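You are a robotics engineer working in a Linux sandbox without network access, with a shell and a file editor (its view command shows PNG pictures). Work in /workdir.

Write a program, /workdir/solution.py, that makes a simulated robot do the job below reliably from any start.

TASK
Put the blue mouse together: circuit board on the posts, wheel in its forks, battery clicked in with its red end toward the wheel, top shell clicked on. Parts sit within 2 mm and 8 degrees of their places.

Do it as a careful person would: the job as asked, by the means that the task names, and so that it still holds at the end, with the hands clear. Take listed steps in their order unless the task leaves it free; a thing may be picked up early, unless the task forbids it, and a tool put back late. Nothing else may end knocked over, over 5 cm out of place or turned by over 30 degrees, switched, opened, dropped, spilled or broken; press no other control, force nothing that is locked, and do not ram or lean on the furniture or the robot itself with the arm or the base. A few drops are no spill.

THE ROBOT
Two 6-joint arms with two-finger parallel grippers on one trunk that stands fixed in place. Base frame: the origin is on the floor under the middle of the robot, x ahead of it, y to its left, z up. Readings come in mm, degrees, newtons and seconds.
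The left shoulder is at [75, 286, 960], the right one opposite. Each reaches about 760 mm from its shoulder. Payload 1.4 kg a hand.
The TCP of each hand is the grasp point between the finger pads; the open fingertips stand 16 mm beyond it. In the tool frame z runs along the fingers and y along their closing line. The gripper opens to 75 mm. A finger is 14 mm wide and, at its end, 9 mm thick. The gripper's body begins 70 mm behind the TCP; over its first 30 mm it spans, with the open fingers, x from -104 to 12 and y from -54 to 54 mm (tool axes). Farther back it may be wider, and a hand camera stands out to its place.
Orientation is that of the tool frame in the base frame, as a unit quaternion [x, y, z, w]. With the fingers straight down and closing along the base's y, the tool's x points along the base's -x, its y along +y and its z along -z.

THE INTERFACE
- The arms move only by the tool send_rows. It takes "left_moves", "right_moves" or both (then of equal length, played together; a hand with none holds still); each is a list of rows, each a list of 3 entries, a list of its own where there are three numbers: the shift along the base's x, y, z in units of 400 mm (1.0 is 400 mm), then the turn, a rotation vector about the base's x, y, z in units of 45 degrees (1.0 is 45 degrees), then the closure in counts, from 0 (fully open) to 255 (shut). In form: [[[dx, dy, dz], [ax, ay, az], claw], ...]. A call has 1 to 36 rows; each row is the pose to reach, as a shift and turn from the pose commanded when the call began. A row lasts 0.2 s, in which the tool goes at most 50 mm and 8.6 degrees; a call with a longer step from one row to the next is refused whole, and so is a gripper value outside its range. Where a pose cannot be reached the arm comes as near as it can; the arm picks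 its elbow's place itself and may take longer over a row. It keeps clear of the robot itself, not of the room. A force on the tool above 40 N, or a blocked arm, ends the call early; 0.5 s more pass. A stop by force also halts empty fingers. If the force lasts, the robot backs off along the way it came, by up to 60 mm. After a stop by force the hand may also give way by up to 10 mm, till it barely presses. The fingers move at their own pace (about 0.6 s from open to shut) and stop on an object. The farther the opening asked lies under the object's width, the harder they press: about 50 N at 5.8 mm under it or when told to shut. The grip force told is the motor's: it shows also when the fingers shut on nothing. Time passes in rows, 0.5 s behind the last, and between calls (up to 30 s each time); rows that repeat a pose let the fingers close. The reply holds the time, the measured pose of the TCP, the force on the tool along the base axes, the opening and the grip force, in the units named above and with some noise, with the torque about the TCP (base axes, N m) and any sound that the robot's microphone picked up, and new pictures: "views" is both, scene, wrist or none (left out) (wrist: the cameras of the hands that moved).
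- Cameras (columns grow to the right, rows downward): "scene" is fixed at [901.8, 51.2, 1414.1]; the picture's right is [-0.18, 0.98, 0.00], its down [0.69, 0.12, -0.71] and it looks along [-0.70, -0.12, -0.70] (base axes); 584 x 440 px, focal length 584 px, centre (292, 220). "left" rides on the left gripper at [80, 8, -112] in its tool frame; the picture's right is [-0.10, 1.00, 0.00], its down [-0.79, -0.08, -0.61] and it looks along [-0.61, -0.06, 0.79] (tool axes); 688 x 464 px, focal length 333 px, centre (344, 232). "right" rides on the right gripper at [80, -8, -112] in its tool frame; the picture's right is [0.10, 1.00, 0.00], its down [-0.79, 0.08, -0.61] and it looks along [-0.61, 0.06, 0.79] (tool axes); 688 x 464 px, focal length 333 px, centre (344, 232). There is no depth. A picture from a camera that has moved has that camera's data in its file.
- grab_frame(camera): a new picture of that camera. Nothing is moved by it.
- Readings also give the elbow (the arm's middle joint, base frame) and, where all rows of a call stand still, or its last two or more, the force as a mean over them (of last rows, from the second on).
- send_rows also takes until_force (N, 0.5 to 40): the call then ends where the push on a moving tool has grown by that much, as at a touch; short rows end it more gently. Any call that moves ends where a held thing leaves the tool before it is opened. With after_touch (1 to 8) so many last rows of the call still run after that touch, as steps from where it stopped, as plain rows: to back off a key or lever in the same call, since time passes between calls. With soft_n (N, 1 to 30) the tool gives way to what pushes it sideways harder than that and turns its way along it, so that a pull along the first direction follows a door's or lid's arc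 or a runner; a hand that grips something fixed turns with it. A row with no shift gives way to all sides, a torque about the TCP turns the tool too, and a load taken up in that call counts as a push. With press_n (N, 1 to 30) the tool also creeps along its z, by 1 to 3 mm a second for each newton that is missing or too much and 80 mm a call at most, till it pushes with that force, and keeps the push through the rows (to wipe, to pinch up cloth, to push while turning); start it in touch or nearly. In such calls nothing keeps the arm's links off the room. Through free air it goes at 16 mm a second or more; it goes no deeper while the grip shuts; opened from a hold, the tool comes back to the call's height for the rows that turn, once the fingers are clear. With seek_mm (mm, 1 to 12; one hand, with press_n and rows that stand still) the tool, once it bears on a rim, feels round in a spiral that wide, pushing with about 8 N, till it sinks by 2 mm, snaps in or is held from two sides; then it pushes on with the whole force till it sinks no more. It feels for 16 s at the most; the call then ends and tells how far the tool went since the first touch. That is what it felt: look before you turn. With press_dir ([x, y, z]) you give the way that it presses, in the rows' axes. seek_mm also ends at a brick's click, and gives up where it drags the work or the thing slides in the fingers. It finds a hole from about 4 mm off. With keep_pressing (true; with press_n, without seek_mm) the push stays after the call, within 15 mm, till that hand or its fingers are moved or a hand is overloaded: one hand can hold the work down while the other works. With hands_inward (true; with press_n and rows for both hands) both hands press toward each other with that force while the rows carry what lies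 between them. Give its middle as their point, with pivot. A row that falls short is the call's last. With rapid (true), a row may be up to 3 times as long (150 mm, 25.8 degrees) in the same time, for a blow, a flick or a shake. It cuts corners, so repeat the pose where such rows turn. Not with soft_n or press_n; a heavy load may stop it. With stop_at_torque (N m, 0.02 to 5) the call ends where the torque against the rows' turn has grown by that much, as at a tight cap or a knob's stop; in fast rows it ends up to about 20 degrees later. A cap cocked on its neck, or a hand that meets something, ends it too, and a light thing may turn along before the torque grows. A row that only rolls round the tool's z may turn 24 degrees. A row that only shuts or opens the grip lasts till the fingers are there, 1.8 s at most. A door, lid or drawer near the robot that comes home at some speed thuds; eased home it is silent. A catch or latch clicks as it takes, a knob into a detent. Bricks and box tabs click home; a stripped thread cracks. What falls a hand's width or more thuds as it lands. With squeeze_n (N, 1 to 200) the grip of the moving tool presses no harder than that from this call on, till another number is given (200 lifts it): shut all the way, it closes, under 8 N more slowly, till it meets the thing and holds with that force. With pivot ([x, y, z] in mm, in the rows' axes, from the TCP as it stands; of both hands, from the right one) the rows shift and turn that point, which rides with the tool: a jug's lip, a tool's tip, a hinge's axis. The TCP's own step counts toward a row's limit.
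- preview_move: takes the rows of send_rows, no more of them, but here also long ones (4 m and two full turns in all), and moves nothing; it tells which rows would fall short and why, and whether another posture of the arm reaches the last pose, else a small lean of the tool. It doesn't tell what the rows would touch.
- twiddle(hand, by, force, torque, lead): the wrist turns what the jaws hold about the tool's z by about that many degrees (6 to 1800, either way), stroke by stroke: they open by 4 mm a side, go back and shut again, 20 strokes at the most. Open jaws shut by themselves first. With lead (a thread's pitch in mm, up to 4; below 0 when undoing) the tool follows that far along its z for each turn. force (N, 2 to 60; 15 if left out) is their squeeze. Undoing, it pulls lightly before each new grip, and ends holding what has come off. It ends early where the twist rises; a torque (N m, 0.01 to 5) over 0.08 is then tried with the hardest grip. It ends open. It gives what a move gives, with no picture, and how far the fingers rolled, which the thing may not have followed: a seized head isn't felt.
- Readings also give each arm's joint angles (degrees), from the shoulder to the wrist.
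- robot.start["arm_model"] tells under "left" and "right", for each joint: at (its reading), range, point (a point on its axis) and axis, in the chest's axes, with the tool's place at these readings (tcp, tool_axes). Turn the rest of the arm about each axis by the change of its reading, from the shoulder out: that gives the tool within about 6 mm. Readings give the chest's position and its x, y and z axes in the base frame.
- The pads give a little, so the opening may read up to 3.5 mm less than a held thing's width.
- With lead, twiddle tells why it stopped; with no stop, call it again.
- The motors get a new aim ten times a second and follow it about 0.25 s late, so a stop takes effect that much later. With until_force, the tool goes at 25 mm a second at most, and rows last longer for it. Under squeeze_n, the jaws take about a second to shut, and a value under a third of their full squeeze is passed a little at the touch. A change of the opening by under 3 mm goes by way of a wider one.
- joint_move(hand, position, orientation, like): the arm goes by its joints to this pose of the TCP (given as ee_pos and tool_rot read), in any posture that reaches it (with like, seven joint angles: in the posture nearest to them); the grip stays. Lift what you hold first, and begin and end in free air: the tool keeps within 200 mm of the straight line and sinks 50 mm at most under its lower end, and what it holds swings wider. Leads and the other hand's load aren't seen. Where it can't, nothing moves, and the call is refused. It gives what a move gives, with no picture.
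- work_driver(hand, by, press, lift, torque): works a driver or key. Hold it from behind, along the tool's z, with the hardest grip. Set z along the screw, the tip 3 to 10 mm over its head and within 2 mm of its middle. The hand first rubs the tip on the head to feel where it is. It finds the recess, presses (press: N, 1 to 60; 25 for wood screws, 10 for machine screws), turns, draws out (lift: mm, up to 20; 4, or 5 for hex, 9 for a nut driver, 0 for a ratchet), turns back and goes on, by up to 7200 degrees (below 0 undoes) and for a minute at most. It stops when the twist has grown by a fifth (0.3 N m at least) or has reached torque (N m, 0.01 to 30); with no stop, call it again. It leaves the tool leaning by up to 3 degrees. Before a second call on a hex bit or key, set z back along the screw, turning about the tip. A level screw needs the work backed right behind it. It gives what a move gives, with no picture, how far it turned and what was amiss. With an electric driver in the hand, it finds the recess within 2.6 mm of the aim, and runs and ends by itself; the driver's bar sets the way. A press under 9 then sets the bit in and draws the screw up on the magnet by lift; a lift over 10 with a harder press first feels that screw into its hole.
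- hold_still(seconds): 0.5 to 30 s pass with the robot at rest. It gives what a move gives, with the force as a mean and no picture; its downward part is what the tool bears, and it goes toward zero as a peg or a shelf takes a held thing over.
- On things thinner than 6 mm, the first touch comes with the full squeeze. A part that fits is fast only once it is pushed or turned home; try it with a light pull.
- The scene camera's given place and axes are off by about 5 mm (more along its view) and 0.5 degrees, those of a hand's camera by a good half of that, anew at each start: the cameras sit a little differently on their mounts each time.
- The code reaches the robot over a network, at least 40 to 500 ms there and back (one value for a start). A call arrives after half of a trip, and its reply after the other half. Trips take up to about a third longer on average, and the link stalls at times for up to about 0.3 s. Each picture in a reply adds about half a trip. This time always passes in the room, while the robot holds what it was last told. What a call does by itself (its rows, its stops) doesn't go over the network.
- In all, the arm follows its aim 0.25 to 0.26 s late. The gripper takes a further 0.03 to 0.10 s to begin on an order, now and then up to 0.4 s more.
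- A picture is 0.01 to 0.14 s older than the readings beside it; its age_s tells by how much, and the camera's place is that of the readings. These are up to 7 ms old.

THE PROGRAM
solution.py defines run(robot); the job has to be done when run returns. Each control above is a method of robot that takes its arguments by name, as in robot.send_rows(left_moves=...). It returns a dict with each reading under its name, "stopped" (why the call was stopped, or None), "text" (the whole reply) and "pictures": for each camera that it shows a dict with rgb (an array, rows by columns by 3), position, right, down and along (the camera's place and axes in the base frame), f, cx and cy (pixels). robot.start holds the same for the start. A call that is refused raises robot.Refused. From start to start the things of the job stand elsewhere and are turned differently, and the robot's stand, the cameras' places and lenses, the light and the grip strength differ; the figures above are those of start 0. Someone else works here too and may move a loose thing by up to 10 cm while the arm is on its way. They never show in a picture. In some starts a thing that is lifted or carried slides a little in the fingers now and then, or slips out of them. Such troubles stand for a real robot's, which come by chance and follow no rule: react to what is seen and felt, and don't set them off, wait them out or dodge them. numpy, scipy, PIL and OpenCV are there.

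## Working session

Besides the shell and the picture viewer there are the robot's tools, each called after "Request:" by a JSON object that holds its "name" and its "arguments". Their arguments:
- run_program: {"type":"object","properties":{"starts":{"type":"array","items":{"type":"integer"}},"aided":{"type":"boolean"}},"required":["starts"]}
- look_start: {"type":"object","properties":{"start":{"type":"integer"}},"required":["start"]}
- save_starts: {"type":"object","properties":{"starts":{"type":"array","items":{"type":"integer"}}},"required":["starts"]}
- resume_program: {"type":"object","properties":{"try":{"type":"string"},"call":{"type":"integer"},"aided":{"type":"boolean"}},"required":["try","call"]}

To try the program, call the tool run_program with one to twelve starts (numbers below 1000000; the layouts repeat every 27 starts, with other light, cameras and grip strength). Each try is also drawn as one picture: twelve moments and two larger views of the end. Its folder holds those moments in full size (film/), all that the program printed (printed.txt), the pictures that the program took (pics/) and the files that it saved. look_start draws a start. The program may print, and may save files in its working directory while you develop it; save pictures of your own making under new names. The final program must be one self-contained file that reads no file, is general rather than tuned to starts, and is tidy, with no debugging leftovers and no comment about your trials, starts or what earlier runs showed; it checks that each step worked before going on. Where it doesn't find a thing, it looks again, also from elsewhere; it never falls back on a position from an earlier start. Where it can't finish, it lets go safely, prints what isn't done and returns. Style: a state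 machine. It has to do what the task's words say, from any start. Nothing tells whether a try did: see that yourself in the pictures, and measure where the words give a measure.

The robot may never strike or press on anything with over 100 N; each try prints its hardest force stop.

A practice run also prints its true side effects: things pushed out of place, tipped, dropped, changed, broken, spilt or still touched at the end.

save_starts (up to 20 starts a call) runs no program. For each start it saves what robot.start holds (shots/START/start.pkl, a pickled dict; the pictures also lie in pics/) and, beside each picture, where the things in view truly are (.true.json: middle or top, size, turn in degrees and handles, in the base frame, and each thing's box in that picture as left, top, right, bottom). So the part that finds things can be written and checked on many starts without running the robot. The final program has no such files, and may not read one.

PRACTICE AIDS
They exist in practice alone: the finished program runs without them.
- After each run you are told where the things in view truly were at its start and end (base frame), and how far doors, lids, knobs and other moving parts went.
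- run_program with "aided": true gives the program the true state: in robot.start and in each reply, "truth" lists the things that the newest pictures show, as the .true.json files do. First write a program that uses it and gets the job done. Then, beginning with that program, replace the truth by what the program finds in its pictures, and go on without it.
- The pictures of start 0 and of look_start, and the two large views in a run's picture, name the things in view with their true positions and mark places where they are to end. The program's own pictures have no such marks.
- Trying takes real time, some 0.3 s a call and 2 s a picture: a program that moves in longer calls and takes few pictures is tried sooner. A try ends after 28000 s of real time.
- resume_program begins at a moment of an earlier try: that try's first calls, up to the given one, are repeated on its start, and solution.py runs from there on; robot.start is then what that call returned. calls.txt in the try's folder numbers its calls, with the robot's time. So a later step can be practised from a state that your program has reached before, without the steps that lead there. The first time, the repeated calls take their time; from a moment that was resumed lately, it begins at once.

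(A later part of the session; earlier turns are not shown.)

```bash
cd /workdir; cat src/j_task*
```

```text
# ---------------------------------------------------------------- the job

AHEAD = np.array([410, 50, BENCH_HEIGHT])
NEAR, FAR = 85, 170                                     # from the fingertips to what is looked at
BASE_SLACKS = BASE.spreads((4, 4, 0), (0, 0, 4)), BASE.spreads(5, (2, 2, 4))
PATIENCE = 16                                           # setbacks for each part
NUDGES = ((0, 0), (0, -0.8), (-0.8, -0.4), (0.8, -0.4), (0, 0.7), (0, 0))   # from the seat, for each try with a grasp
PRESSING = (5, 7, 9, 12, 15, 19, 23, 28)                # N


class Assembly:
    """The state machine. Each state is a method that returns the next one."""

    def __init__(self, robot):
        self.work = Workplace(robot)
        self.belief = self.work.belief
        self.part = BASE
        self.grasp = self.source = self.stopover = None
        self.failed, self.missed, self.tries = [], [], 0        # what has failed at the seat, and at the source
        self.setbacks = collections.Counter()

    def run(self):
        state = self.survey
        while state:
            try:
                state = state()
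            except (Trouble, self.work.robot.Refused, np.linalg.LinAlgError) as trouble:
                print(f"Setback with the {self.part.name}: {trouble}.")
                self.setbacks[self.part] += 1
                excess = self.setbacks[self.part] - PATIENCE
                state = self.recover if excess <= 0 else self.give_up if excess <= 3 else None
        missing = [part.name for part in ORDER if part not in self.work.seated]
        print("Not done: " + ", ".join(missing) + "." if missing else "The mouse is put together.")

    # ---- finding things

    @property
    def home(self):
        return self.work.place_of(BASE)[:3, 3] if BASE.name in self.belief.frames else AHEAD

    def leads(self, part):
        """Places where the part may be: where it was, what the scene camera shows, then a sweep of the bench."""
        work, home = self.work, self.home
        if part.name in self.belief.frames:
            yield np.r_[apply(work.place_of(part), part.patch)[:2], work.level + part.rest + part.patch[2]]
        else:
            work.look_over()
            yield from work.patches(part, home, 150)[:2]
        work.look_over(afresh=True)
        yield from work.patches(part, home, 150)[:3]
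        for offset in ((0, 0), (-60, 170), (0, -170), (-150, 0), (110, 0)):
            if work.peer(home + (*offset, 0), FAR):
                yield from work.patches(part, home, 150)[:2]

    def examine(self, part, lead, distance, least=SURE - 0.05):
        """Looks for the part at a place; after a setback it does so from another side."""
        work = self.work
        work.known.discard(part)
        if not work.peer(lead, distance, (0, 0, 50, -50)[self.setbacks[self.part] % 4] * DEG):
            return False
        places = [place for place in work.patches(part, lead, 60) if np.linalg.norm(place - lead) < 130]
        return work.identify(part, [*places[:2], lead], least)

    def search(self, part):
        """Follows the leads. Away from the mouse tall things may stand, so there the hand first stays high."""
        work, tried = self.work, []
        for lead in self.leads(part):
            away = np.linalg.norm(lead - self.home)
            if away > 380 or any(np.linalg.norm(lead - place) < 30 for place in tried):
                continue
            tried.append(lead)
            if away > 235 or BASE.name not in self.belief.frames:
                if not self.examine(part, lead, FAR, PLAUSIBLE):
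                    continue
                lead = apply(work.place_of(part), part.patch)
            if self.examine(part, lead, NEAR):
                work.take_bearings()
                work.notice([other for other in ORDER if other not in (part, work.held, *work.seated)])
                return
        work.fallen |= {part} - {BASE}
        raise Trouble(f"the {part.name} was not found")

    def offset(self, part):
        """How far the part is from its seat: across and above in mm, and turned in degrees."""
        frame = self.belief.between(BASE.name, part.name).frame
        step = difference(pose(part.seat), frame if part.axis is None else upright(frame, part.axis))
        return np.array([np.hypot(*step[:2]), step[2], np.linalg.norm(step[3:]) / DEG])

    def sits(self, part, allowance=1.0):
        """Whether the newest picture shows the part in its seat."""
        seen = self.work.spot(part, part.spreads(0.3, 0.5), part.spreads(4, 8))
        return seen and (self.offset(part) < allowance * np.array([2, 2, 7])).all()

    # ---- the held part

    def target(self, gap=0.0):
        """Where the part is to go, or so far above that."""
        if self.stopover is not None:
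            return pose(gap * Z) @ self.stopover
        return self.work.place_of(BASE) @ pose(np.add(self.part.seat, (*NUDGES[self.tries], gap)))

    def tool_for(self, gap):
        return self.target(gap) @ inverse(self.belief.frames[self.part.name])

    @property
    def gap(self):
        """How high the held part is over its target."""
        return -self.work.miss(self.tool_for(0))[2]

    def has_part(self, wider=2.5):
        return -6 < self.work.arm.opening - self.grasp.hold.width < wider

    def glance(self):
        """Takes a picture to follow the part in the fingers; tells whether it was seen there."""
        work, part = self.work, self.part
        if not self.has_part():
            raise Trouble("it has slipped out of the fingers")
        work.look()
        return work.spot(part, part.spreads((0.2, 0.2, 0.2), 0.3), part.spreads(4, (12, 12, 3)))

    def let_go(self, parent):
        work, part = self.work, self.part
        self.belief.attach(part.name, parent)
        self.belief.loosen(part.name, part.spreads(1.5, 3))
        work.held = None
        work.grip(self.grasp.opening)

    def find_stopover(self, firsts):
        """The easiest way to lay the part down with one of these grasps so that it can go on to its seat."""
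        work, part = self.work, self.part
        planner = Planner(self.belief, part, self.failed)
        seconds = planner.shortlist(work.place_of(BASE) @ pose(part.seat), work.boxes(part, BASE, *work.seated), True)
        spots, boxes = work.free_spots(part), work.boxes(part)
        ways = [planner.detour(firsts, seconds, spots, boxes)]
        if part is WHEEL and ways[0][0] > 10:                   # it may first be moved to where it can be stood up
            seconds = [(6, grasp) for grasp in planner.grasps if grasp.hold is TREAD]
            ways.append(planner.detour(firsts, seconds, spots, boxes, (-TOPPLED, TOPPLED)))
        return min(ways, key=lambda way: way[0])

    def ways(self):
        """Grasps for the part as it lies, each with its stopover or none, ever less wary of the things near it."""
        work, part = self.work, self.part
        planner = Planner(self.belief, part, self.failed + self.missed)
        seat, around_seat = work.place_of(BASE) @ pose(part.seat), work.boxes(part, BASE, *work.seated)
        tight = [(frame, low + 5, high - 5) for frame, low, high in work.boxes(part)]
        for around in (work.boxes(part), tight, around_seat, work.boxes(BASE, *ORDER)):
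            (cost, grasp), stopover = planner.direct(self.source, around, seat, around_seat), None
            if cost > 7 + 2 * len(self.failed):
                longer, *detour = self.find_stopover(planner.shortlist(self.source, around, False))
                if longer + 5 < cost:
                    grasp, stopover = detour
            if grasp:
                yield grasp, stopover
                if grasp.hold not in self.missed:
                    return

    # ---- the states

    def survey(self):
        work = self.work
        work.look_over()
        work.identify(TUB, work.patches(TUB, AHEAD, 400)[:3], least=0.3)
        self.search(BASE)
        work.look_over()
        work.spot(BASE, expected=False)
        return self.choose

    def choose(self):
        part = next((part for part in ORDER if part not in self.work.seated), None)
        if part is None or self.setbacks[part] > PATIENCE:
            return self.finish
        if part is not self.part:
            self.part, self.failed = part, []
        return self.find

    def find(self):
        self.grasp = None
        self.search(self.part)
        return self.inspect if (self.offset(self.part) < (2, 2, 7)).all() and not self.part.clicks else self.plan

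    def plan(self):
        work, part = self.work, self.part
        if self.source is None or np.linalg.norm((work.place_of(part) - self.source)[:3, 3]) > 8:
            self.missed = []
        self.source, self.tries = work.place_of(part), 0
        self.grasp, self.stopover = min(self.ways(), key=lambda way: self.missed.count(way[0].hold),
                                        default=(None, None))
        if not self.grasp:
            raise Trouble("there is no way to grasp it")
        self.missed.append(self.grasp.kind)
        return self.reach

    def reach(self):
        """Goes down round the part. If it is hidden from here time and again, the things near it are the guide."""
        work, part, grasp = self.work, self.part, self.grasp
        again = self.missed.count(grasp.kind) > 1

        def over(gap):
            return pose(gap * Z) @ work.place_of(part) @ grasp.tool()

        work.use(grasp.side)
        work.grip(grasp.opening)
        doubt = self.belief.doubt(self.belief.between(work.side, part.name))
        high = HOVER + min(1.5 * np.sqrt(doubt[2, 2]), 25)
        work.travel(over(high))
        for gap, across, upright in ((high, 8, 10), (20, 1.5, 3), (0, 1, 1.5)):
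            work.steer(over(gap), across, upright)
            work.look()
            if gap == high or again:
                work.take_bearings()
            if not work.spot(part, 0, part.spreads(5, 5)) and not again and (gap == high or not grasp.hold.spare):
                raise Trouble("it is not seen where it lay")
        work.steer(over(0), 1.2, 1.5)
        blocked = work.descend(over(0), -grasp.hold.give) and -work.miss(over(0))[2] > grasp.hold.give
        if work.touches():
            work.relax()
        if blocked and part is not TOP:
            self.missed.append(grasp.hold)
            work.fallen.add(part)
            raise Trouble("something is in the fingers' way")
        return self.make_room if blocked else self.pick

    def make_room(self):
        """Slides the top shell toward the bottom one, with the fingertips above the rim that it lies against."""
        work = self.work
        work.grip(self.grasp.opening)
        above = pose(12 * Z) @ work.place_of(TOP) @ self.grasp.tool()
        inward = above[:3, 1] * np.sign(above[:3, 1] @ (self.home - above[:3, 3]))
        for push in (0, 16, 12):
            work.steer(pose(push * inward) @ above, 2, 1.5)
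        raise Trouble("there was no room for a finger beside it")

    def pick(self):
        work, part, hold = self.work, self.part, self.grasp.hold
        work.grip(0)
        for _ in range(2):
            if work.arm.opening > hold.width + 0.4:             # a rim or the part's stand has been caught as well
                if part is TOP:
                    return self.make_room
                work.grip(self.grasp.opening)
                work.steer(pose(2.2 * Z) @ work.tool, 1.2, 0.8, 4)
                work.grip(0)
        if not self.has_part(0.5):
            work.fallen.add(part)
            raise Trouble("the fingers have not closed on it")
        work.held = part
        self.belief.attach(part.name, work.side)
        frame, across = self.belief.frames[part.name], hold.across
        normal = frame[:3, across] * np.sign(frame[1, across])
        frame = pose(FINGERTIP, turn(np.cross(normal, Y))) @ pose(-FINGERTIP) @ frame
        frame[1, 3] -= apply(frame, hold.point)[1]
        square = np.arange(3) == across
        self.belief.put(part.name, frame, part.spreads(np.where(square, 0.4, 1.5), np.where(square, 4, 1.5)), work.side)
        work.rise(35)
        if not self.glance() and self.stopover is None:
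            self.tries = len(NUDGES) - 1
            raise Trouble("it is not seen in the fingers")
        return self.carry

    def carry(self):
        """Brings the part over its target. The top shell hides that, so the hand first stops beside it."""
        work, part = self.work, self.part
        if self.stopover is not None:
            work.travel(self.tool_for(HOVER))
            return self.set_down
        stop = self.tool_for(HOVER)
        if part is TOP:
            beside = [pose(side * work.place_of(BASE)[:3, 0] + 8 * Z) @ stop for side in (-75, 75)]
            stop = min(beside, key=lambda goal: strain(work.arm, self.belief.joints_for(work.side, goal))
                       + np.linalg.norm(work.miss(goal)) / 50)
        work.travel(stop)
        self.glance()
        if not work.spot(BASE, 0, *BASE_SLACKS):
            self.search(BASE)
            raise Trouble("the bottom shell was not where it had been")
        if part is TOP:
            work.travel(self.tool_for(HOVER))
        return self.align

    def align(self):
        work, part = self.work, self.part
        slip = difference(inverse(self.belief.frames[part.name]), self.grasp.tool(held=True))
        if np.linalg.norm(slip[3:]) > 22 * DEG:
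            self.tries = len(NUDGES) - 1
            raise Trouble("it has turned in the fingers")
        for gap, across in ((part.entry + 17, 1.5), (part.entry + 6, 0.7)):
            work.steer(self.tool_for(gap), across, 2.5, 4)
            self.glance()
            if part is TOP:
                work.spot(BASE)
            elif not work.spot(BASE, 0, *BASE_SLACKS):
                raise Trouble("the bottom shell is not seen")
        work.steer(self.tool_for(gap), 0.5, 3, 4)
        return self.insert

    def insert(self):
        work, part = self.work, self.part
        work.arm.snapped = False
        if not work.descend(self.tool_for(0), 6):
            raise Trouble("it has not met its seat")
        at_touch = self.gap
        for force in PRESSING:
            seated = work.arm.snapped and force > 7 if part.clicks else self.gap < 0.5
            if seated or force > 9 and (self.gap > 7 or not part.clicks):
                break
            work.push(force)
        work.relax()
        gap = min(self.gap, at_touch + 1)
        if not self.has_part():
            raise Trouble("it has slipped out of the fingers")
        if not (work.arm.snapped if part.clicks else gap < 2.2):
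            raise Trouble(f"it has stopped {gap:.0f} mm above its seat")
        return self.release

    def release(self):
        work, part = self.work, self.part
        self.let_go(BASE.name)
        if part.clicks:
            work.seated += (part,)
        work.rise(25)
        work.arm.claw = 0
        work.rise(20)
        return self.choose if part is TOP else self.inspect

    def inspect(self):
        """Checks the part, and those put in before it, from where the hand is and if need be from elsewhere."""
        work, part = self.work, self.part
        doubtful = [other for other in {part, *work.seated} if not other.clicks]
        for spin in (None, 0, 60 * DEG):
            if spin is None:
                work.look()
            else:
                work.peer(self.home, 70, spin)
            if not work.spot(BASE, BASE.spreads((0.7, 0.7, 0.3), (0, 0, 0.7)), *BASE_SLACKS):
                self.search(BASE)
            doubtful = [other for other in doubtful if not self.sits(other, 1 if other is part else 1.7)]
            if not doubtful:
                break
        work.seated = tuple(other for other in ORDER if other in {part, *work.seated} and other not in doubtful)
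        work.fallen.update(doubtful)
        if doubtful:
            raise Trouble("not seated: " + ", ".join(other.name for other in doubtful))
        self.belief.attach(part.name, BASE.name)
        return self.choose

    def set_down(self):
        work = self.work
        self.glance()
        work.steer(self.tool_for(12), 2, 3)
        work.descend(self.tool_for(0), 15)
        work.relax()
        self.let_go("bench")
        work.rise(35)
        self.setbacks[self.part] += 1
        return self.choose

    def recover(self):
        """Backs off. A part that is still held is tried again, or laid down to be grasped anew."""
        work, part = self.work, self.part
        work.relax()
        if work.held and not self.has_part():
            work.fallen.add(part)
            self.let_go("bench")
        elif self.grasp and not work.held:
            work.grip(self.grasp.opening)
        height = apply(work.tool, work.outline())[:, 2].min() - work.level
        if height < 35:
            work.rise(45 - height)
        if not work.held:
            return self.choose if BASE in work.known else self.survey
        self.tries += 1
        if self.tries >= len(NUDGES):
            self.tries = 0
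            self.failed.append(self.grasp.kind)
            stopover = self.find_stopover([(0, self.grasp)])[2] if self.stopover is None else None
            self.stopover = self.source if stopover is None else stopover
        return self.carry

    def give_up(self):
        """Lays down what is held: where it came from or, failing that, right where the hand is."""
        work = self.work
        work.relax()
        if work.held:
            if self.setbacks[self.part] == PATIENCE + 1:
                self.stopover = self.source
                work.travel(self.tool_for(HOVER))
            work.descend(work.tool, work.tool[2, 3] - work.level)
            work.relax()
            self.let_go("bench")
            work.rise(35)
        return self.finish

    def finish(self):
        self.work.use(self.work.side)
        self.work.park()


def run(robot):
    Assembly(robot).run()
```

```bash
cd /workdir; cat src/i_work*; cat dev/hooks.py; cat dev/build.sh dev/log.sh
```

```text
# ---------------------------------------------------------------- looking and moving

SIDES = {"left": 1, "right": -1}


class Trouble(Exception):
    """A step has not worked."""


class Workplace:
    """The arms and cameras, used in terms of where things truly are."""

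    def __init__(self, robot):
        self.robot = robot
        self.arms = {side: Arm(robot, side) for side in SIDES}
        self.overview = Picture(robot.start["pictures"]["scene"])
        names = [part.name for part in (TUB, BASE, *ORDER)] + [side + " fingers" for side in SIDES]
        self.belief = Belief(self.arms, self.overview.frame, names)
        for side in SIDES:
            self.belief.put(side + " fingers", np.eye(4), 0, side)
        self.known, self.fallen, self.parked = set(), set(), set()
        self.seated, self.held = (), None
        self.side = "left"
        self.picture, self.camera = self.overview, "scene camera"

    @property
    def arm(self):
        return self.arms[self.side]

    @property
    def tool(self):
        return self.belief[self.side]

    @property
    def level(self):
        return self.belief["bench"][2, 3]

    def place_of(self, part):
        return self.belief[part.name]

    # ---- looking

    def look(self):
        """Takes a picture with the working hand's camera; empty fingers in it show how the camera sits."""
        self.picture = Picture(self.robot.grab_frame(camera=self.side)["pictures"][self.side])
        self.camera = self.side + " camera"
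        self.arm.sharpen(self.picture.frame @ inverse(self.arm.mount))
        self.belief.advance(self.side)
        if not self.held:
            fingers = Sighting(self.belief, self.picture, self.camera, self.side + " fingers",
                               gripper(self.arm.opening)).seek()
            if fingers.score > CLEAR and fingers.surprise < 5:
                fingers.accept()

    def look_over(self, afresh=False):
        """Turns to the scene camera's picture: the last one, or a new one with the arms out of the way."""
        if afresh:
            self.park()
            self.overview = Picture(self.robot.grab_frame(camera="scene")["pictures"]["scene"])
        self.picture, self.camera = self.overview, "scene camera"

    def model_of(self, part):
        return assembled(self.seated) if part is BASE else part.model

    def in_the_way(self, part):
        """The other models that may hide some of the part, in the camera's axes.

        A fallen part may lie right against them, so they are then set back along the line of sight.
        """
        depth = 1.08 if part in self.fallen and self.belief.parents.get(part.name) == "bench" else 1
        others = [(other.model, other.name) for other in self.known - {part, BASE, *self.seated}]
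        if BASE in self.known - {part}:
            others.append((assembled(tuple(other for other in self.seated if other is not part)), BASE.name))
        if self.picture is not self.overview:
            others.append((gripper(self.arm.opening), self.side))
        return [(model, self.belief.between(self.camera, name).frame * depth) for model, name in others]

    def spot(self, part, *slacks, expected=True):
        """Fits a known part in the newest picture, with ever more slack; tells whether it is there."""
        others, best = self.in_the_way(part), None
        for slack in slacks or (0,):
            sighting = Sighting(self.belief, self.picture, self.camera, part.name, self.model_of(part),
                                others, slack).seek()
            least = PLAUSIBLE if expected and sighting.surprise < 3 else SURE
            if sighting.score > least and sighting.surprise < 6 and sighting.fit.count > 30:
                if best is None or sighting.merit > best.merit + 0.03:
                    best = sighting
            if best and best.score > CLEAR and best.surprise < 3:
                break
            expected = False
        if best:
            best.accept()
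        return best is not None

    def patches(self, part, near, radius):
        """Where the newest picture shows something like the part, likeliest first."""
        found = blobs(self.picture, self.belief[self.camera], part)
        return [place for _, place in sorted(found, key=lambda blob: blob[0] + np.linalg.norm(blob[1] - near) / radius)]

    def identify(self, part, places, least=SURE - 0.05):
        """Tries to recognise the part at one of these places in the newest picture, and from then on knows it."""
        camera, others = self.belief[self.camera], self.in_the_way(part)
        lean = 20 if part in self.fallen else part.lean
        best = None
        for place in places:
            fit = recognise(self.picture, camera, part, self.model_of(part), place, lean, others)
            if fit.count > 40 and fit.score > least:
                best, least = fit, fit.score
            if least > CLEAR:
                break
        if best is None:
            return False
        frame = camera @ best.frame
        if part is WHEEL and frame[:3, 0] @ self.place_of(BASE)[:3, 0] < 0:
            frame = frame @ pose(rot=turn(np.pi * Z))
        if lean < 10:
            frame = pose(frame[:3, 3], turn(heading(frame) * Z))
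        elif part.axis is not None:
            frame = upright(frame, part.axis)
        rest = -min(part.model.points @ frame[2, :3]) if part in self.fallen else part.rest
        height = self.level + rest + 0.15 * lean
        frame[:3, 3] += (frame[:3, 3] - camera[:3, 3]) * (height - frame[2, 3]) / (frame[2, 3] - camera[2, 3])
        rise = 0.3 if part is BASE else 8 if part in self.fallen else 1 + 0.15 * lean
        self.belief.put(part.name, inverse(self.belief["bench"]) @ frame,
                        part.spreads((15, 15, rise), (lean, lean, 6)), "bench")
        self.known.add(part)
        if not self.spot(part, expected=False) and part is not TUB:
            self.known.discard(part)
        return part in self.known

    def notice(self, parts):
        """Brings up to date which of these loose parts lie in the newest picture, and where."""
        middle = self.tool[:3, 3]
        for part in parts:
            if part in self.known and self.in_view(part) and not self.spot(part, 0, part.spreads(5, 5)):
                self.known.discard(part)
            if part not in self.known:
                near = [place for place in self.patches(part, middle, 150)[:1] if np.linalg.norm(place - middle) < 190]
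                self.identify(part, near)

    def take_bearings(self):
        """Uses the large things in the newest picture to tell where the camera is."""
        for part in (BASE, TUB):
            if part in self.known and self.in_view(part):
                self.spot(part, expected=False)

    def in_view(self, part):
        seen = apply(self.belief.between(self.camera, part.name).frame, part.centre)
        pixel = self.picture.project(seen)
        hand = Drawing(self.picture, [(gripper(self.arm.opening), self.belief.between(self.camera, self.side).frame)])
        return seen[2] < 320 and self.picture.contains(pixel, 20) and hand.cast(pixel[None])[0][0] < 0

    def free_spots(self, part):
        """Places near the bottom shell, on the plain surface that it lies on, that have room for the part."""
        offsets = np.stack(np.meshgrid(*[np.arange(-170.0, 171, 2)] * 2, [0.0]), -1)[:, :, 0]
        places = apply(self.place_of(BASE) @ pose(-BASE.rest * Z), offsets)
        pixels = self.overview.project(apply(inverse(self.belief["scene camera"]), places))
        grey = cv2.GaussianBlur(self.overview.read(pixels).mean(2), (0, 0), 1)
        rough = cv2.morphologyEx(grey, cv2.MORPH_GRADIENT, np.ones((3, 3))) > 0.13 * grey
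        plain = np.uint8(~rough & self.overview.contains(pixels))
        labels, distance = cv2.connectedComponents(plain)[1], np.linalg.norm(offsets, axis=2)
        surface = np.bincount(labels[(plain > 0) & (np.abs(distance - 50) < 10)], minlength=1).argmax()
        room = 2 * cv2.distanceTransform(np.uint8(labels == surface) * plain * (distance < 168), cv2.DIST_L2, 5)
        radius, spots = np.linalg.norm(part.corners[:, :2], axis=1).max(), []
        for _ in range(4):
            row, column = np.unravel_index(room.argmax(), room.shape)
            if room[row, column] > radius and clearance(places[row, column, None], self.boxes(part)) > radius:
                spots.append(places[row, column] + (part.rest - (part is WHEEL)) * Z)
            room[np.linalg.norm(offsets - offsets[row, column], axis=2) < 35] = 0
        return spots

    # ---- moving

    def boxes(self, *ignored):
        """What the hand must keep clear of."""
        return [BEAM] + [(self.place_of(part), part.low, part.high) for part in self.known - {self.held, *ignored}]

    def outline(self):
        """Points on the underside of the hand and of what it holds, in the tool's axes."""
        points = hand_points(round(self.arm.opening))
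        if self.held:
            points = np.vstack([points, apply(self.belief.frames[self.held.name], self.held.corners)])
        return points

    def use(self, side):
        """Makes this the working hand; the other one gets out of the way."""
        for self.side in SIDES.keys() - {side}:
            self.park()
        self.side = side

    def park(self):
        if self.side not in self.parked:
            self.travel(pose((250, 360 * SIDES[self.side], 1005), turn(-15 * DEG * Y) @ DOWN))
            self.parked.add(self.side)

    def raised(self, frame, height, near):
        """Joint angles for a pose lifted to a height, with the fingers swung outward if need be."""
        place = frame[:3, 3] + max(height - frame[2, 3], 0) * Z
        sideways = unit(np.cross(place - self.arm.pivots[0], Z))
        for swing in np.arange(0, 31, 5) * DEG:
            joints = self.belief.joints_for(self.side, pose(place, turn(swing * sideways) @ frame[:3, :3]), near)
            if np.isfinite(strain(self.arm, joints)):
                return joints
        return near

    def travel(self, goal):
        """Goes up, across and down to a pose, as low as is clear of everything known."""
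        end = self.belief.joints_for(self.side, goal)
        if end is None:
            raise Trouble("a pose is out of reach")
        points, boxes, start, level = self.outline(), self.boxes(), self.tool, self.level
        lowest = level + 130 if max(start[2, 3], goal[2, 3]) > level + 180 else min(start[2, 3], goal[2, 3])
        for height in np.arange(lowest, max(lowest, level + 200) + 1, 15):
            route = [self.raised(start, height, self.arm.joints), self.raised(goal, height, end)]
            swept = np.vstack([apply(self.belief.tool_at(self.side, joints), points)
                               for joints in np.linspace(*route, 16)])
            if min(clearance(swept, boxes), swept[:, 2].min() - level - 18) > 22:
                break
        self.parked.discard(self.side)
        self.check(self.arm.follow([*route, end]))
        if self.arm.adrift:
            self.arm.anchor()

    def check(self, reply):
        if reply["stopped"]:
            raise Trouble("the arm was stopped: " + str(reply["stopped"]))
        if "out of reach" in reply["text"]:
            raise Trouble("the arm fell short of a pose")

    def miss(self, goal):
        """How far the fingertips are from where they would be at the goal."""
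        return apply(goal, FINGERTIP) - apply(self.tool, FINGERTIP)

    def shift(self, goal):
        """Moves the command by as much as the tool is from the goal."""
        arm = self.arm
        joints = self.belief.joints_for(self.side, goal, arm.joints)
        if joints is not None:
            joints = arm.solve(arm.forward(joints)[0] @ inverse(arm.forward(arm.joints)[0]) @ arm.aim, joints)
        if joints is None:
            raise Trouble("a pose is out of reach")
        self.check(arm.follow([joints], 12))

    def touches(self):
        """Whether the tool bears on something below it."""
        lead = -self.arm.lead()[2]
        return lead > 10 or lead > 4.5 and self.arm.force[2] > 2.2

    def steer(self, goal, across, upright, tries=3):
        """Brings the tool to a pose nearby, to within so many mm across and in height."""
        before = np.zeros(3)
        for _ in range(tries):
            miss, step = self.miss(goal), difference(self.tool, goal)
            share = 0.5 if miss @ before < -0.4 * before @ before else 0.9      # less after an overshoot
            if miss[2] < 0 and self.touches():
                break
            if np.linalg.norm(step[3:]) > 1.5 * DEG:
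                self.shift(nudge(self.tool, share * step))
            elif np.hypot(*miss[:2]) > across or abs(miss[2]) > upright:
                miss[2] *= abs(miss[2]) > upright
                self.shift(pose(share * miss) @ self.tool)
            else:
                break
            before = miss

    def descend(self, goal, beyond):
        """Goes down the vertical through the goal until the tool touches; tells whether it has."""
        while not self.touches() and self.miss(goal)[2] < beyond:
            self.shift(pose(np.r_[0.6 * np.clip(self.miss(goal)[:2], -1.5, 1.5), -2.5]) @ self.tool)
        return self.touches()

    def push(self, force):
        """Bears straight down with this force."""
        self.check(self.arm.exert(-force * self.tool[2, :3], FINGERTIP))

    def relax(self):
        """Takes the load off the arm without moving it."""
        for _ in range(3):
            lead = self.arm.lead()
            if lead[2] < -1.5 or np.hypot(*lead[:2]) > 3:
                self.arm.exert(np.zeros(3), FINGERTIP)

    def rise(self, height):
        self.shift(pose(height * Z) @ self.tool)

    def grip(self, opening):
        self.arm.claw = int(np.clip(round(255 * (1 - opening / 75)), 0, 255))
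        self.arm.send([self.arm.aim] * 4)

    def viewpoint(self, place, distance, spin):
        """The hand and the pose from which a place on the bench is most easily seen, past what is held."""
        choices = []
        asides = (-75, 75) if self.held is TOP else (0,)
        for side, pitch, aside, share in itertools.product([self.side] if self.held else SIDES, range(0, -50, -10),
                                                           asides, (1, 0)):
            toward = place - self.arms[side].pivots[0]
            rot = turn((np.arctan2(toward[1], toward[0]) + share * spin) * Z) @ DOWN @ turn(pitch * DEG * Y)
            goal = pose(place, rot) @ pose(aside * Y - FINGERTIP - distance * Z)
            cost = strain(self.arms[side], self.belief.joints_for(side, goal)) + (pitch / 20) ** 2
            cost += (max(25 - clearance(apply(goal, hand_points(75)), self.boxes()), 0) / 5) ** 2
            choices.append((cost + (side != self.side) + 5 * (1 - share), side, goal))
        return min(choices, key=lambda choice: choice[0])

    def peer(self, place, distance, spin=0.0):
        """Looks at a place with a hand's camera; tells whether that could be done."""
        cost, side, goal = self.viewpoint(place, distance, spin)
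        if np.isfinite(cost):
            self.use(side)
            self.arm.claw = 255 if self.held else 0
            self.travel(goal)
            self.look()
        return np.isfinite(cost)




# ================= development hooks
import pickle as _pk, time as _tm, os as _os, traceback as _tb, re as _re
np.set_printoptions(precision=1, suppress=True, linewidth=170)
RESUME = None
import builtins as _bi
_OUT=[]
def print(*a):
    t=' '.join(map(str,a)); _OUT.append(t)
    if not t.startswith(('  ','==')): _bi.print(t[:1500])
VERBOSE = 1
class _Spy:
    def __init__(s, robot): s._r=robot; s.start=robot.start; s.Refused=robot.Refused; s.calls=0; s.log=[]; s.t=0; s.truth=None
    def __getstate__(s): return dict(calls=s.calls,t=s.t)
    def __setstate__(s,d): s.__dict__.update(d)
    def __getattr__(s, name):
        if name.startswith('_'): raise AttributeError(name)
        def call(**k):
            s.calls+=1; r=getattr(s._r,name)(**k); s.t=r.get('time_s',s.t); s.last=r
            if r.get('truth'): s.truth=r['truth']
            s.log.append((s.calls,name,k,{a:b for a,b in r.items() if a!='pictures'}))
            extra=[l for l in r['text'].split('\n') if l.strip() and not _re.match(r'(time_s|left_|right_|chest|left joints allow|right joints allow)',l) and name!='grab_frame' and not l.startswith('stops so far')]
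            if extra: print('      #%d'%s.calls,' / '.join(extra)[:400])
            return r
        return call
_D=dict(views=[],looks=[],cur=None,n=0)
def _overlay(pic,model,frame,others,txt,ok):
    c=pic.project(apply(frame,(model.points.min(0)+model.points.max(0))/2)); s=float(np.clip(230/(model.length*pic.focal/max(frame[2,3],50)),1.2,4)); box=np.array([330,280])
    lo=c-box/2/s; im0=(255*(pic.rgb[:,:,::-1]/255.)**.75).astype(np.uint8)
    im=cv2.warpAffine(im0,np.array([[s,0,-lo[0]*s],[0,s,-lo[1]*s]]),(330,280),flags=cv2.INTER_CUBIC)
    e=Edges(pic,model,frame,others)
    if len(e):
        e.scan(3); w=e.match(np.zeros(len(e)),1.2)[1]
        for u,ww in zip((e.pixels-lo)*s,w): cv2.circle(im,tuple(np.round(u*8).astype(int)),6,(0,255,0) if ww>0.2 else (0,0,255),-1,cv2.LINE_AA,3)
    cv2.putText(im,txt,(3,14),0,0.45,(0,0,0),3); cv2.putText(im,txt,(3,14),0,0.45,(0,255,255) if ok else (0,0,255),1)
    _D['views'].append(im)
def _wrap(cls,name):
    def deco(f):
        old=getattr(cls,name); setattr(cls,name,lambda self,*a,**k: f(old,self,*a,**k))
    return deco
_S=[]
@_wrap(Sighting,'__init__')
def _(old,s,*a,**k): old(s,*a,**k); s.taken=False; _S.append(s)
@_wrap(Sighting,'accept')
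def _(old,s): old(s); s.taken=True
def _say(s): return '%s%.2f s%.1f d%.1f n%d'%('*' if s.taken else '',s.score,s.surprise,np.linalg.norm(s.fit.frame[:3,3]-s.guess[:3,3]),s.fit.count)
@_wrap(Workplace,'look')
def _(old,w,*a,**k):
    _S.clear(); old(w,*a,**k); _D['n']=w.robot.calls
    raw=w.robot.last['pictures'][w.camera.split()[0]]
    _D['looks'].append(dict(call=w.robot.calls,state=_D['cur'],camera=w.camera,raw=raw,belief=_pk.dumps((w.belief,[p.name for p in w.known])),seated=[p.name for p in w.seated]))
    if VERBOSE: print('    look #%d %s'%(w.robot.calls,w.camera),*['fingers '+_say(s) for s in _S])
@_wrap(Workplace,'spot')
def _(old,w,part,*a,**k):
    _S.clear(); t=_tm.process_time(); ok=old(w,part,*a,**k)
    s=next((s for s in _S if s.taken),None) or max(_S,key=lambda s:s.score)
    rel=difference(pose(part.seat),w.belief.between(BASE.name,part.name).frame)*[1,1,1,57.3,57.3,57.3] if part.seat and BASE in w.known else w.place_of(part)[:3,3]
    if VERBOSE: print('      %-13s'%part.name,'ok ' if ok else 'NO ',' | '.join(map(_say,_S)),rel,'%.1fs'%(_tm.process_time()-t))
    _overlay(w.picture,s.model,s.fit.frame,s.others,'#%d %s %s'%(_D['n'],_D['cur'],_say(s)),ok)
    return ok
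_recognise=recognise
def recognise(picture,camera,part,model,place,lean,others=()):
    t=_tm.process_time(); f=_recognise(picture,camera,part,model,place,lean,others)
    if VERBOSE: print('      recognise',part.name,place,'%.2f n%d'%(f.score,f.count),(camera@f.frame)[:3,3],'%.1fs'%(_tm.process_time()-t))
    _overlay(picture,model,f.frame,others,'#%d recog %.2f'%(_D['n'],f.score),f.score>SURE)
    return f
@_wrap(Workplace,'shift')
def _(old,w,goal,*a,**k):
    before=w.tool; m=w.miss(goal); r=old(w,goal,*a,**k); a=w.arm
    if VERBOSE: print('    shift #%d'%w.robot.calls,'asked',m,'went',apply(w.tool,FINGERTIP)-apply(before,FINGERTIP),'twist %.1f'%(np.linalg.norm(difference(w.tool,goal)[3:])/DEG),'lead',a.lead(),'F',a.force,'op',a.opening)
    return r
@_wrap(Arm,'exert')
def _(old,a,f,p):
    before=a.forward(a.joints)[0]; r=old(a,f,p)
    if VERBOSE: print('    exert #%d %.0f'%(a.robot.calls,np.linalg.norm(f)),'went',apply(a.forward(a.joints)[0],FINGERTIP)-apply(before,FINGERTIP),'lead',a.lead(),'F',a.force,'op',a.opening,'gap %.1f'%-_D['m'].work.miss(_D['m'].tool_for(0))[2] if _D['m'].work.held and _D['m'].tries<len(NUDGES) else '')
    return r
@_wrap(Workplace,'travel')
def _(old,w,goal,*a,**k):
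    r=old(w,goal,*a,**k); a=w.arm
    if VERBOSE: print('    travel #%d'%w.robot.calls,w.side,goal[:3,3],'miss',w.miss(goal),'q',np.round(a.joints/DEG),'F',a.force)
    return r
@_wrap(Workplace,'grip')
def _(old,w,o,*a,**k):
    r=old(w,o,*a,**k)
    if VERBOSE: print('    grip #%d %.1f ->'%(w.robot.calls,o),w.arm.opening,w.robot.last[w.side+'_grasp_force'],'F',w.arm.force)
    return r
DROP=()
@_wrap(Workplace,'travel')
def _(old,w,goal,*a,**k):
    _D['travels']=_D.get('travels',0)+1
    late=w.held is TOP and int(abs(w.robot.start['left_ee_pos'][1])*10)%3>0
    if w.held and w.held.name in DROP and w.held.name not in _D.setdefault('dropped',[]) and _D['cur']=='carry' and _D['travels']==1+late:
        _D['dropped'].append(w.held.name)
        rng=np.random.default_rng(int(abs(w.robot.start['left_ee_pos'][0])*10)+len(w.held.name)); f=rng.uniform(0,1)
        step=difference(w.tool,goal); mid=nudge(w.tool,np.r_[f*step[:3],f*step[3:]]); old(w,mid)
        w.grip(w.arm.opening+rng.uniform(4,8)); w.grip(0)
        print('DROPPED',w.held.name,'f=%.2f'%f,'late'*late,apply(inverse(w.place_of(BASE)),w.place_of(w.held)[:3,3]),w.arm.opening)
        raise Trouble('dropped on purpose')
    return old(w,goal,*a,**k)
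class _P(_pk.Pickler):
    def persistent_id(s,o):
        if isinstance(o,Part): return 'part:'+o.name
        if isinstance(o,_Spy): return 'spy'
        if isinstance(o,Picture): return 'none'
        if isinstance(o,type) and globals().get(o.__name__) is o: return 'cls:'+o.__name__
class _U(_pk.Unpickler):
    def persistent_load(s,k):
        if k=='spy': return s.spy
        if k=='none': return None
        if k.startswith('cls:'): return globals()[k[4:]]
        return next(p for p in globals().values() if isinstance(p,Part) and 'part:'+p.name==k)
def _dump(o):
    import io; b=io.BytesIO(); _P(b).dump(o); return b.getvalue()
class _Pk:
    dumps=staticmethod(_dump); dump=staticmethod(_pk.dump); load=staticmethod(_pk.load)
_pk=_Pk
_CK={}
def _trace(name):
    old=getattr(Assembly,name)
    def new(m):
        spy=m.work.robot; _D['cur']=name; _D['m']=m; _D['travels']=0
        print('== %s %s  #%d t=%.0f cpu=%.0f'%(name,m.part.name if m.part else '',spy.calls,spy.t,_tm.process_time()-_D['t0']),
              *([(m.grasp.side,m.grasp.hold.point,m.grasp.hold.across,m.grasp.hold.spare,m.grasp.facing,m.grasp.pitch,m.grasp.lean,'stopover' if m.stopover is not None else '')] if name=='reach' else []))
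        return old(m)
    setattr(Assembly,name,new)
for _n in 'survey choose find plan reach make_room pick carry align insert release inspect set_down recover give_up finish'.split(): _trace(_n)
def run(robot):
    import io
    spy=_Spy(robot); _D.update(views=[],looks=[],dropped=[],t0=_tm.process_time()); _CK.clear()
    try:
        Assembly(spy).run()
    except Exception: print(_tb.format_exc())
    print('END calls %d t=%.0f cpu=%.0f'%(spy.calls,spy.t,_tm.process_time()-_D['t0']))
    open('detail.txt','w').write('\n'.join(_OUT)+'\n'); _OUT.clear()
    _pk.dump(dict(looks=_D['looks'],log=spy.log,start=robot.start),open('log.pkl','wb'))
    v=_D['views']
    for k in range(0,len(v),20):
        ims=v[k:k+20]; ims+=[np.zeros_like(ims[0])]*(-len(ims)%5)
        cv2.imwrite('fits%d.jpg'%(k//20),np.vstack([np.hstack(ims[i:i+5]) for i in range(0,len(ims),5)]),[1,88])
#!/bin/bash
# build.sh [dev [extra python lines]]
cd /workdir
if [ "$1" = dev ]; then cat src/[a-z]_*.py dev/hooks.py > solution.py; shift; for l in "$@"; do echo "$l" >> solution.py; done
else cat src/[a-z]_*.py > solution.py; fi
python3 -c "import ast;ast.parse(open('solution.py').read())" && wc -l solution.py
#!/bin/bash
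# log.sh RUNDIRPREFIX from to [all]
f=$(ls -d /workdir/runs/$1* | head -1)/detail.txt
if [ -n "$4" ]; then cat $f; else grep -v "^    shift" $f; fi | sed 's/  */ /g; s/\[ /[/g; s/ [0-9.]*s$//' | cut -c1-150 | sed -n "/$2/,/$3/p"
```

```bash
cd /workdir; cp solution.py dev/keep/solution_036.py; cp -r src dev/keep/src_036; cat src/c_parts*; dev/build.sh dev; ls runs | tail -15
```

```text
GREY, WHITE, STEEL, DULL = (100, 106, 110), (215, 215, 205), (175, 172, 160), (120, 120, 116)
GREEN, BLACK, CREAM, RED = (50, 100, 65), (48, 48, 48), (190, 180, 135), (195, 45, 45)
GOLD, ORANGE, BLUE, PALE = (200, 150, 50), (215, 100, 30), (45, 90, 170), (165, 165, 160)
DARK, TAUPE, SAND = (25, 30, 45), (120, 112, 102), (160, 152, 142)

# Each part's x points to the mouse's right, its y to the mouse's front (the wheel's end), its z up.
STATIONS = 58 * np.array([-1, -.965, -.91, -.83, -.72, -.55, -.3, 0, .3, .55, .72, .83, .91, .965, 1])


def half_width(y):
    return 29.05 * (1 - np.abs(y / 59.55) ** 3.17) ** (1 / 3.17)


def bottom_shell():
    model = Model()
    outline = mirrored(np.c_[half_width(STATIONS), STATIONS])
    inside = outline * (0.88, 0.94)
    model.loft([at_height(outline, 0), at_height(outline, 7.1), at_height(inside, 7.1), at_height(inside, 1)], GREY)
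    outer, inner = (mirrored(np.vstack([np.multiply(quarter, (1, -1)), quarter[-2::-1]])) for quarter in (
        [(12.4, 55.2), (17.0, 52.1), (21.5, 45.2), (25.3, 30.3), (26.4, 0)],
        [(11.8, 53.7), (15.7, 51.3), (20.0, 44.9), (23.8, 30.3), (24.9, 0)]))
    model.loft([at_height(outer, 1.2), at_height(outer, 11), at_height(inner, 11), at_height(inner, 2)], GREY)
    for side in (-1, 1):
        model.lathe((side * 12, 15, 0), Z, [(3.35, 2), (3.35, 5.1)], GREY, 12)
        model.lathe((side * 12, 15, 0), Z, [(1.55, 5.1), (1.55, 9.8), (0.3, 12.5)], [DULL, DULL, STEEL, STEEL], 10)
        for span in ((-49.8, -35.1), (-9.2, 5.4)):
            model.box((side * 8.4, side * 9.65), span, (2, 9.6), GREY)
    model.box((-12, 12), (40.5, 43.4), (2, 5.1), GREY)
    for span in ((-50.3, -48.8), (3.4, 5.9)):
        model.box((-7.3, 7.3), span, (2, 15.1), [DULL, DULL, STEEL])
    for xs, ys in (((-4.15, 4.15), (-5.85, -4.05)), ((-0.9, 0.9), (-9.1, -0.8)), ((-3.7, 3.7), (-40.8, -39.1))):
        model.box(xs, ys, (2, 2.1), WHITE)
    return model.finish()


def circuit_board():
    model = Model()
    holes = [circle(2.18, 12, (side * 12, -13))[::-1] for side in (-1, 1)]
    model.plate([rounded((-17.5, 17.5), (-18, 18), 2.1), *holes], (0, 1.6), GREEN)
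    model.box((-5.5, 5.5), (-16, -8), (1.6, 4.05), BLACK)
    model.lathe((0, -12, 0), Z, [(1.5, 4.05), (1.5, 4.25)], GOLD, 12)
    for side in (-1, 1):
        model.box((side * 10.3, side * 16.25), (2.6, 15.4), (1.6, 8), BLACK)
        model.box((side * 11.75, side * 14.8), (11.25, 12.8), (8, 8.95), RED)
        model.box((side * 4.2, side * 7.6), (1, 11.05), (1.6, 13.9), CREAM)
        for end in (-1, 1):
            model.loft([at_height(np.multiply([(x, y), (7.6, y), (7.6, 5.05), (x, 5.05)], (side, end)) + (0, 6), z)
                        for x, y, z in ((4.2, 1.8, 12.9), (4.2, 1.8, 15.8), (5.55, 3.8, 18.4))], CREAM)
    return model.finish(clarity=0.65, likeness=0.73, size_doubt=0.004)


def scroll_wheel():
    model = Model()
    model.lathe((0, 0, 0), X, [(11.85, -3.4), (11.85, 3.4)], ORANGE, 28)
    for side in (-1, 1):
        model.lathe((0, 0, 0), X, [(8.7, side * 3.42), (7.2, side * 4.1)], PALE)
        model.lathe((0, 0, 0), X, [(1.4, side * 4.1), (1.4, side * 8.7)], STEEL, 10)
    return model.finish(clarity=0.85, likeness=0.96, size_doubt=0.015, exact=np.abs(model.points[:, 0]) < 8)


def battery_cell():
    model = Model()
    model.lathe((0, 0, 0), Y, [(5.7, -25), (6.77, -24.9), (6.77, 10.1), (6.77, 24), (2.6, 24), (2.6, 25.4)],
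                [STEEL, BLACK, BLACK, RED, RED, STEEL, STEEL], 24)
    return model.finish(clarity=0.9, likeness=0.87, size_doubt=0.012)


def top_shell():
    crest = [14.9, 18.5, 21.4, 24.55, 26.2, 27.9, 27.85, 26.85, 25.05, 22.8, 20.6, 18.45, 16.7, 14.6, 12.6]
    across = np.cos(np.linspace(0, np.pi, 21))
    across = np.r_[1, np.sign(across) * np.abs(across) ** 0.8, -1]

    def surface(x, y):
        x, y = np.broadcast_arrays(x, y)
        dome = (1 - np.minimum(1, np.abs(x / half_width(y))) ** 2.6) ** (1 / 2.6)
        return np.c_[x, y, 7.7 + (np.interp(y, STATIONS, crest) - 7.7) * dome]

    def section(y):
        points = surface(across * half_width(y), y)
        points[[0, -1], 2] = 0
        return points

    model = Model()
    model.loft([section(y) for y in STATIONS], BLUE)
    model.seam(section(2.1)[1:-1])
    for span in ((2.1, 21.2), (46.9, 57)):
        model.seam(surface(0, np.linspace(*span, 4)))
    model.loft([surface([-4.4, 4.4, 4.4, -4.4], y) + np.outer([-0.3, -0.3, 0.25, 0.25], Z)
                for y in np.linspace(21.2, 46.9, 5)], DARK)
    return model.finish(clarity=0.75, likeness=0.97, size_doubt=0.008)


def screw_tub():
    model = Model()
    outline = circle(1, 32)
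    outline /= (np.abs(outline) ** 5).sum(1, keepdims=True) ** (1 / 5)
    model.loft([at_height(outline * (69.7 - inset, 58.5 - inset), z)
                for inset, z in ((11, 0), (0, 53), (3.7, 53), (14.7, 3))], [TAUPE, TAUPE, SAND, TAUPE, TAUPE])
    return model.finish(clarity=0.85, size_doubt=0.01)


# Cuts through a finger: tool z, front and back x, thickness at front and back, gap to the pad's plane.
FINGER = np.array([(16, 3.4, -7.2, 2.7, 2, 0), (13, 3.2, -10.2, 3.5, 3, 0), (8, 3.4, -15.1, 4.2, 4, 0),
                   (0, 3.4, -22.5, 5.7, 5, 0.2), (-10, 3.2, -31.5, 7.5, 6, 0.8), (-25, 3.7, -45, 13, 8, 1.7),
                   (-45, 3.3, -60.5, 22, 10, 2.4), (-68, 10, -90, 23, 12, 3.5)])


def gripper(opening):
    model = Model()
    for side in (-1, 1):
        model.loft([np.array([(x, side * (opening / 2 + y), z)
                              for x, y in ((front, gap), (front, thick), (back, thin), (back, gap))])
                    for z, front, back, thick, thin, gap in FINGER], BLACK)
    model.box((-100, 10), (-54, 54), (-100, -68), BLACK)
    return model.finish(clarity=0.82, exact=model.points[:, 2] > -50)


@dataclasses.dataclass(eq=False)
class Hold:
    """A place on a part for the fingertips."""
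    point: tuple
    width: float            # between the pads
    room: float             # the fingers open this much wider
    give: float             # they may stop this much higher
    across: int = 0         # the part's axis along which they close
    cost: float = 0
    pitches: tuple = range(-45, 11, 5)                  # degrees by which the fingers' backs may be lowered
    leans: tuple = (0, -4, 4, -8, 8, -13, 13)           # and by which they may lean to a side
    spare: bool = False     # round the part's middle: good only for moving it to where another hold can be had


@dataclasses.dataclass(eq=False)
class Part:
    name: str
    model: Model
    hue: tuple = None       # middle, spread (degrees) and least saturation of its colour
    area: float = 0         # of that colour, seen from above
    patch: tuple = None     # the middle of that colour
    rest: float = 0         # height of its origin over the bench when it lies there
    lean: float = 3         # degrees by which it may lean as it lies
    axis: int = None        # it looks the same when it is turned about this axis
    seat: tuple = None      # its origin when it is in place, in the bottom shell's axes
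    entry: float = 0        # height over the seat at which it can first touch
    holds: tuple = ()
    clicks: bool = False

    def __post_init__(self):
        self.low, self.high = self.model.points.min(0), self.model.points.max(0)
        self.centre = (self.low + self.high) / 2
        self.patch = self.centre if self.patch is None else np.array(self.patch)
        self.corners = np.array(list(itertools.product(*zip(self.low, self.high))))

    def spreads(self, shift, angle):
        return spreads(shift, np.broadcast_to(angle, 3) * (np.arange(3) != self.axis))


TUB = Part("tub of screws", screw_tub(), patch=(0, 0, 6), rest=-4, lean=0.3)
BASE = Part("bottom shell", bottom_shell(), area=5000, rest=0.8, lean=0.3)
BOARD = Part("circuit board", circuit_board(), (145, 40, 0.09), 900, lean=20, seat=(0, 28, 5.1), entry=7.4,
             holds=(Hold((0, 6, 10.8), 15.2, 12, 2.5, pitches=range(-45, 16, 5)),
                    Hold((0, 6, 8), 10, 13, 3.5, across=1, cost=0.7, pitches=range(-45, 16, 5))))
TOPPLED = 63 * DEG      # the wheel's slant when it has fallen over; by its tread it can be stood up again
TREAD = Hold((0, 0, 0), 24.2, 9, 4.5, across=1, pitches=(0, -25, 25, -45), leans=(0,), spare=True)
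WHEEL = Part("wheel", scroll_wheel(), (20, 11, 0.5), 250, rest=13, axis=0, seat=(0, 34, 20.4), entry=14,
             holds=(Hold((0, 0, 6), 8.2, 16, 2.5), TREAD,
                    *(dataclasses.replace(TREAD, pitches=(-65, -85, 65, 85), leans=(lean,), cost=abs(lean) / 30)
                      for lean in (0, -30, 30, -55, 55))))
BATTERY = Part("battery", battery_cell(), (358, 11, 0.42), 190, (0, 17, 0), rest=7, axis=1, seat=(0, -22.7, 9),
               entry=13, clicks=True,
               holds=(Hold((0, 0, -3.2), 13.9, 11, 2.5, pitches=range(-45, 1, 5)),
                      Hold((0, 0, 0), 50.4, 12, 2.5, across=1, pitches=(0, -15), leans=(0,), spare=True)))
TOP = Part("top shell", top_shell(), (217, 16, 0.35), 5500, seat=(0, 0, 7.1), entry=25.5, clicks=True,
           holds=tuple(Hold((0, y, 3.6), 58, 6, 2, cost=(y / 14) ** 2) for y in (0, -12, 12, -24)))
ORDER = (BOARD, WHEEL, BATTERY, TOP)


@functools.cache
def assembled(parts):
    """The bottom shell with these parts in place, as one model."""
    model = Model()
    model.include(BASE.model, 0)
    for part in parts:
        model.include(part.model, part.seat)
    return model.finish(clarity=0.88 if parts else 1)


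2028 solution.py
035_start139
035_start140
035_start141
036_start1001
036_start10010
036_start11011
036_start12012
036_start2002
036_start3003
036_start4004
036_start5005
036_start6006
036_start7007
036_start8008
036_start9009
```

Request:
{"name": "run_program", "arguments": {"starts": [9009]}}

```text
start 9009: the program ran to its end; ended at 138 s after 40 calls; force stops 0; side effects: none; picture: runs/037_start9009/film.png
truly, at the start (base frame, mm): mouse circuit board middle [376.0, 88.0, 780.0], turned -143.0 degrees; orange scroll wheel middle [456.0, 159.0, 777.0], turned -45.0 degrees; mouse battery middle [531.0, 34.0, 771.0], turned -45.0 degrees; blue top shell middle [576.0, -10.0, 778.0], turned -45.0 degrees; mouse bottom shell middle [481.0, 85.0, 772.0], turned -45.0 degrees; shallow service tray middle [484.0, 82.0, 770.0], turned -45.0 degrees; yellow screwdriver middle [377.0, 375.0, 766.0], turned 129.0 degrees; screw tub middle [570.0, 262.0, 787.0], turned -45.0 degrees; bench drawer middle [463.0, 159.0, 661.0], slid to 0.0 (shut 0.0, open 300.0); smartphone middle [457.0, 395.0, 764.0], turned -55.0 degrees; green screwdriver middle [368.0, 528.0, 771.0], turned 43.0 degrees; eraser middle [459.0, 485.0, 764.0], turned -43.0 degrees; memory stick middle [609.0, 415.0, 823.0], turned -130.0 degrees; memory stick middle [639.0, 388.0, 827.0], turned 52.0 degrees; memory stick middle [621.0, 417.0, 820.0], turned 51.0 degrees
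truly, at the end (base frame, mm): mouse circuit board middle [376.0, 88.0, 780.0], turned -143.0 degrees; orange scroll wheel middle [456.0, 159.0, 777.0], turned -45.0 degrees; mouse battery middle [531.0, 34.0, 771.0], turned -45.0 degrees; blue top shell middle [576.0, -10.0, 778.0], turned -45.0 degrees; screw tub middle [570.0, 262.0, 787.0], turned -45.0 degrees; keyboard tray middle [91.0, 515.0, 653.0], slid to 0.0 (shut 0.0, open 240.0); memory stick middle [639.0, 388.0, 827.0], turned 52.0 degrees; mouse bottom shell middle [481.0, 85.0, 772.0], turned -45.0 degrees; shallow service tray middle [484.0, 82.0, 770.0], turned -45.0 degrees; memory stick middle [666.0, 369.0, 823.0], turned -130.0 degrees; bench drawer middle [463.0, 159.0, 661.0], slid to 0.0 (shut 0.0, open 300.0)
truly, parts that move: bench drawer slides from 0 (shut) to 300 (open) mm: 0 at the start, 0 to 0 on the way, 0 at the end; keyboard tray slides from 0 (shut) to 240 (open) mm: 0 at the start, 0 to 0 on the way, 0 at the end
Setback with the circuit board: there is no way to grasp it.
Setback with the circuit board: there is no way to grasp it.
Setback with the circuit board: there is no way to grasp it.
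Setback with the circuit board: there is no way to grasp it.
Setback with the circuit board: there is no way to grasp it.
Setback with the circuit board: there is no way to grasp it.
Setback with the circuit board: there is no way to grasp it.
Setback with the circuit board: there is no way to grasp it.
Setback with the circuit board: there is no way to grasp it.
Setback with the circuit board: there is no way to grasp it.
Setback with the circuit board: there is no way to grasp it.
Setback with the circuit board: there is no way to grasp it.
Setback with the circuit board: there is no way to grasp it.
Setback with the circuit board: there is no way to grasp it.
Setback with the circuit board: there is no way to grasp it.
Setback with the circuit board: there is no way to grasp it.
Setback with the circuit board: there is no way to grasp it.
Not done: circuit board, wheel, battery, top shell.
END calls 40 t=138 cpu=70
```

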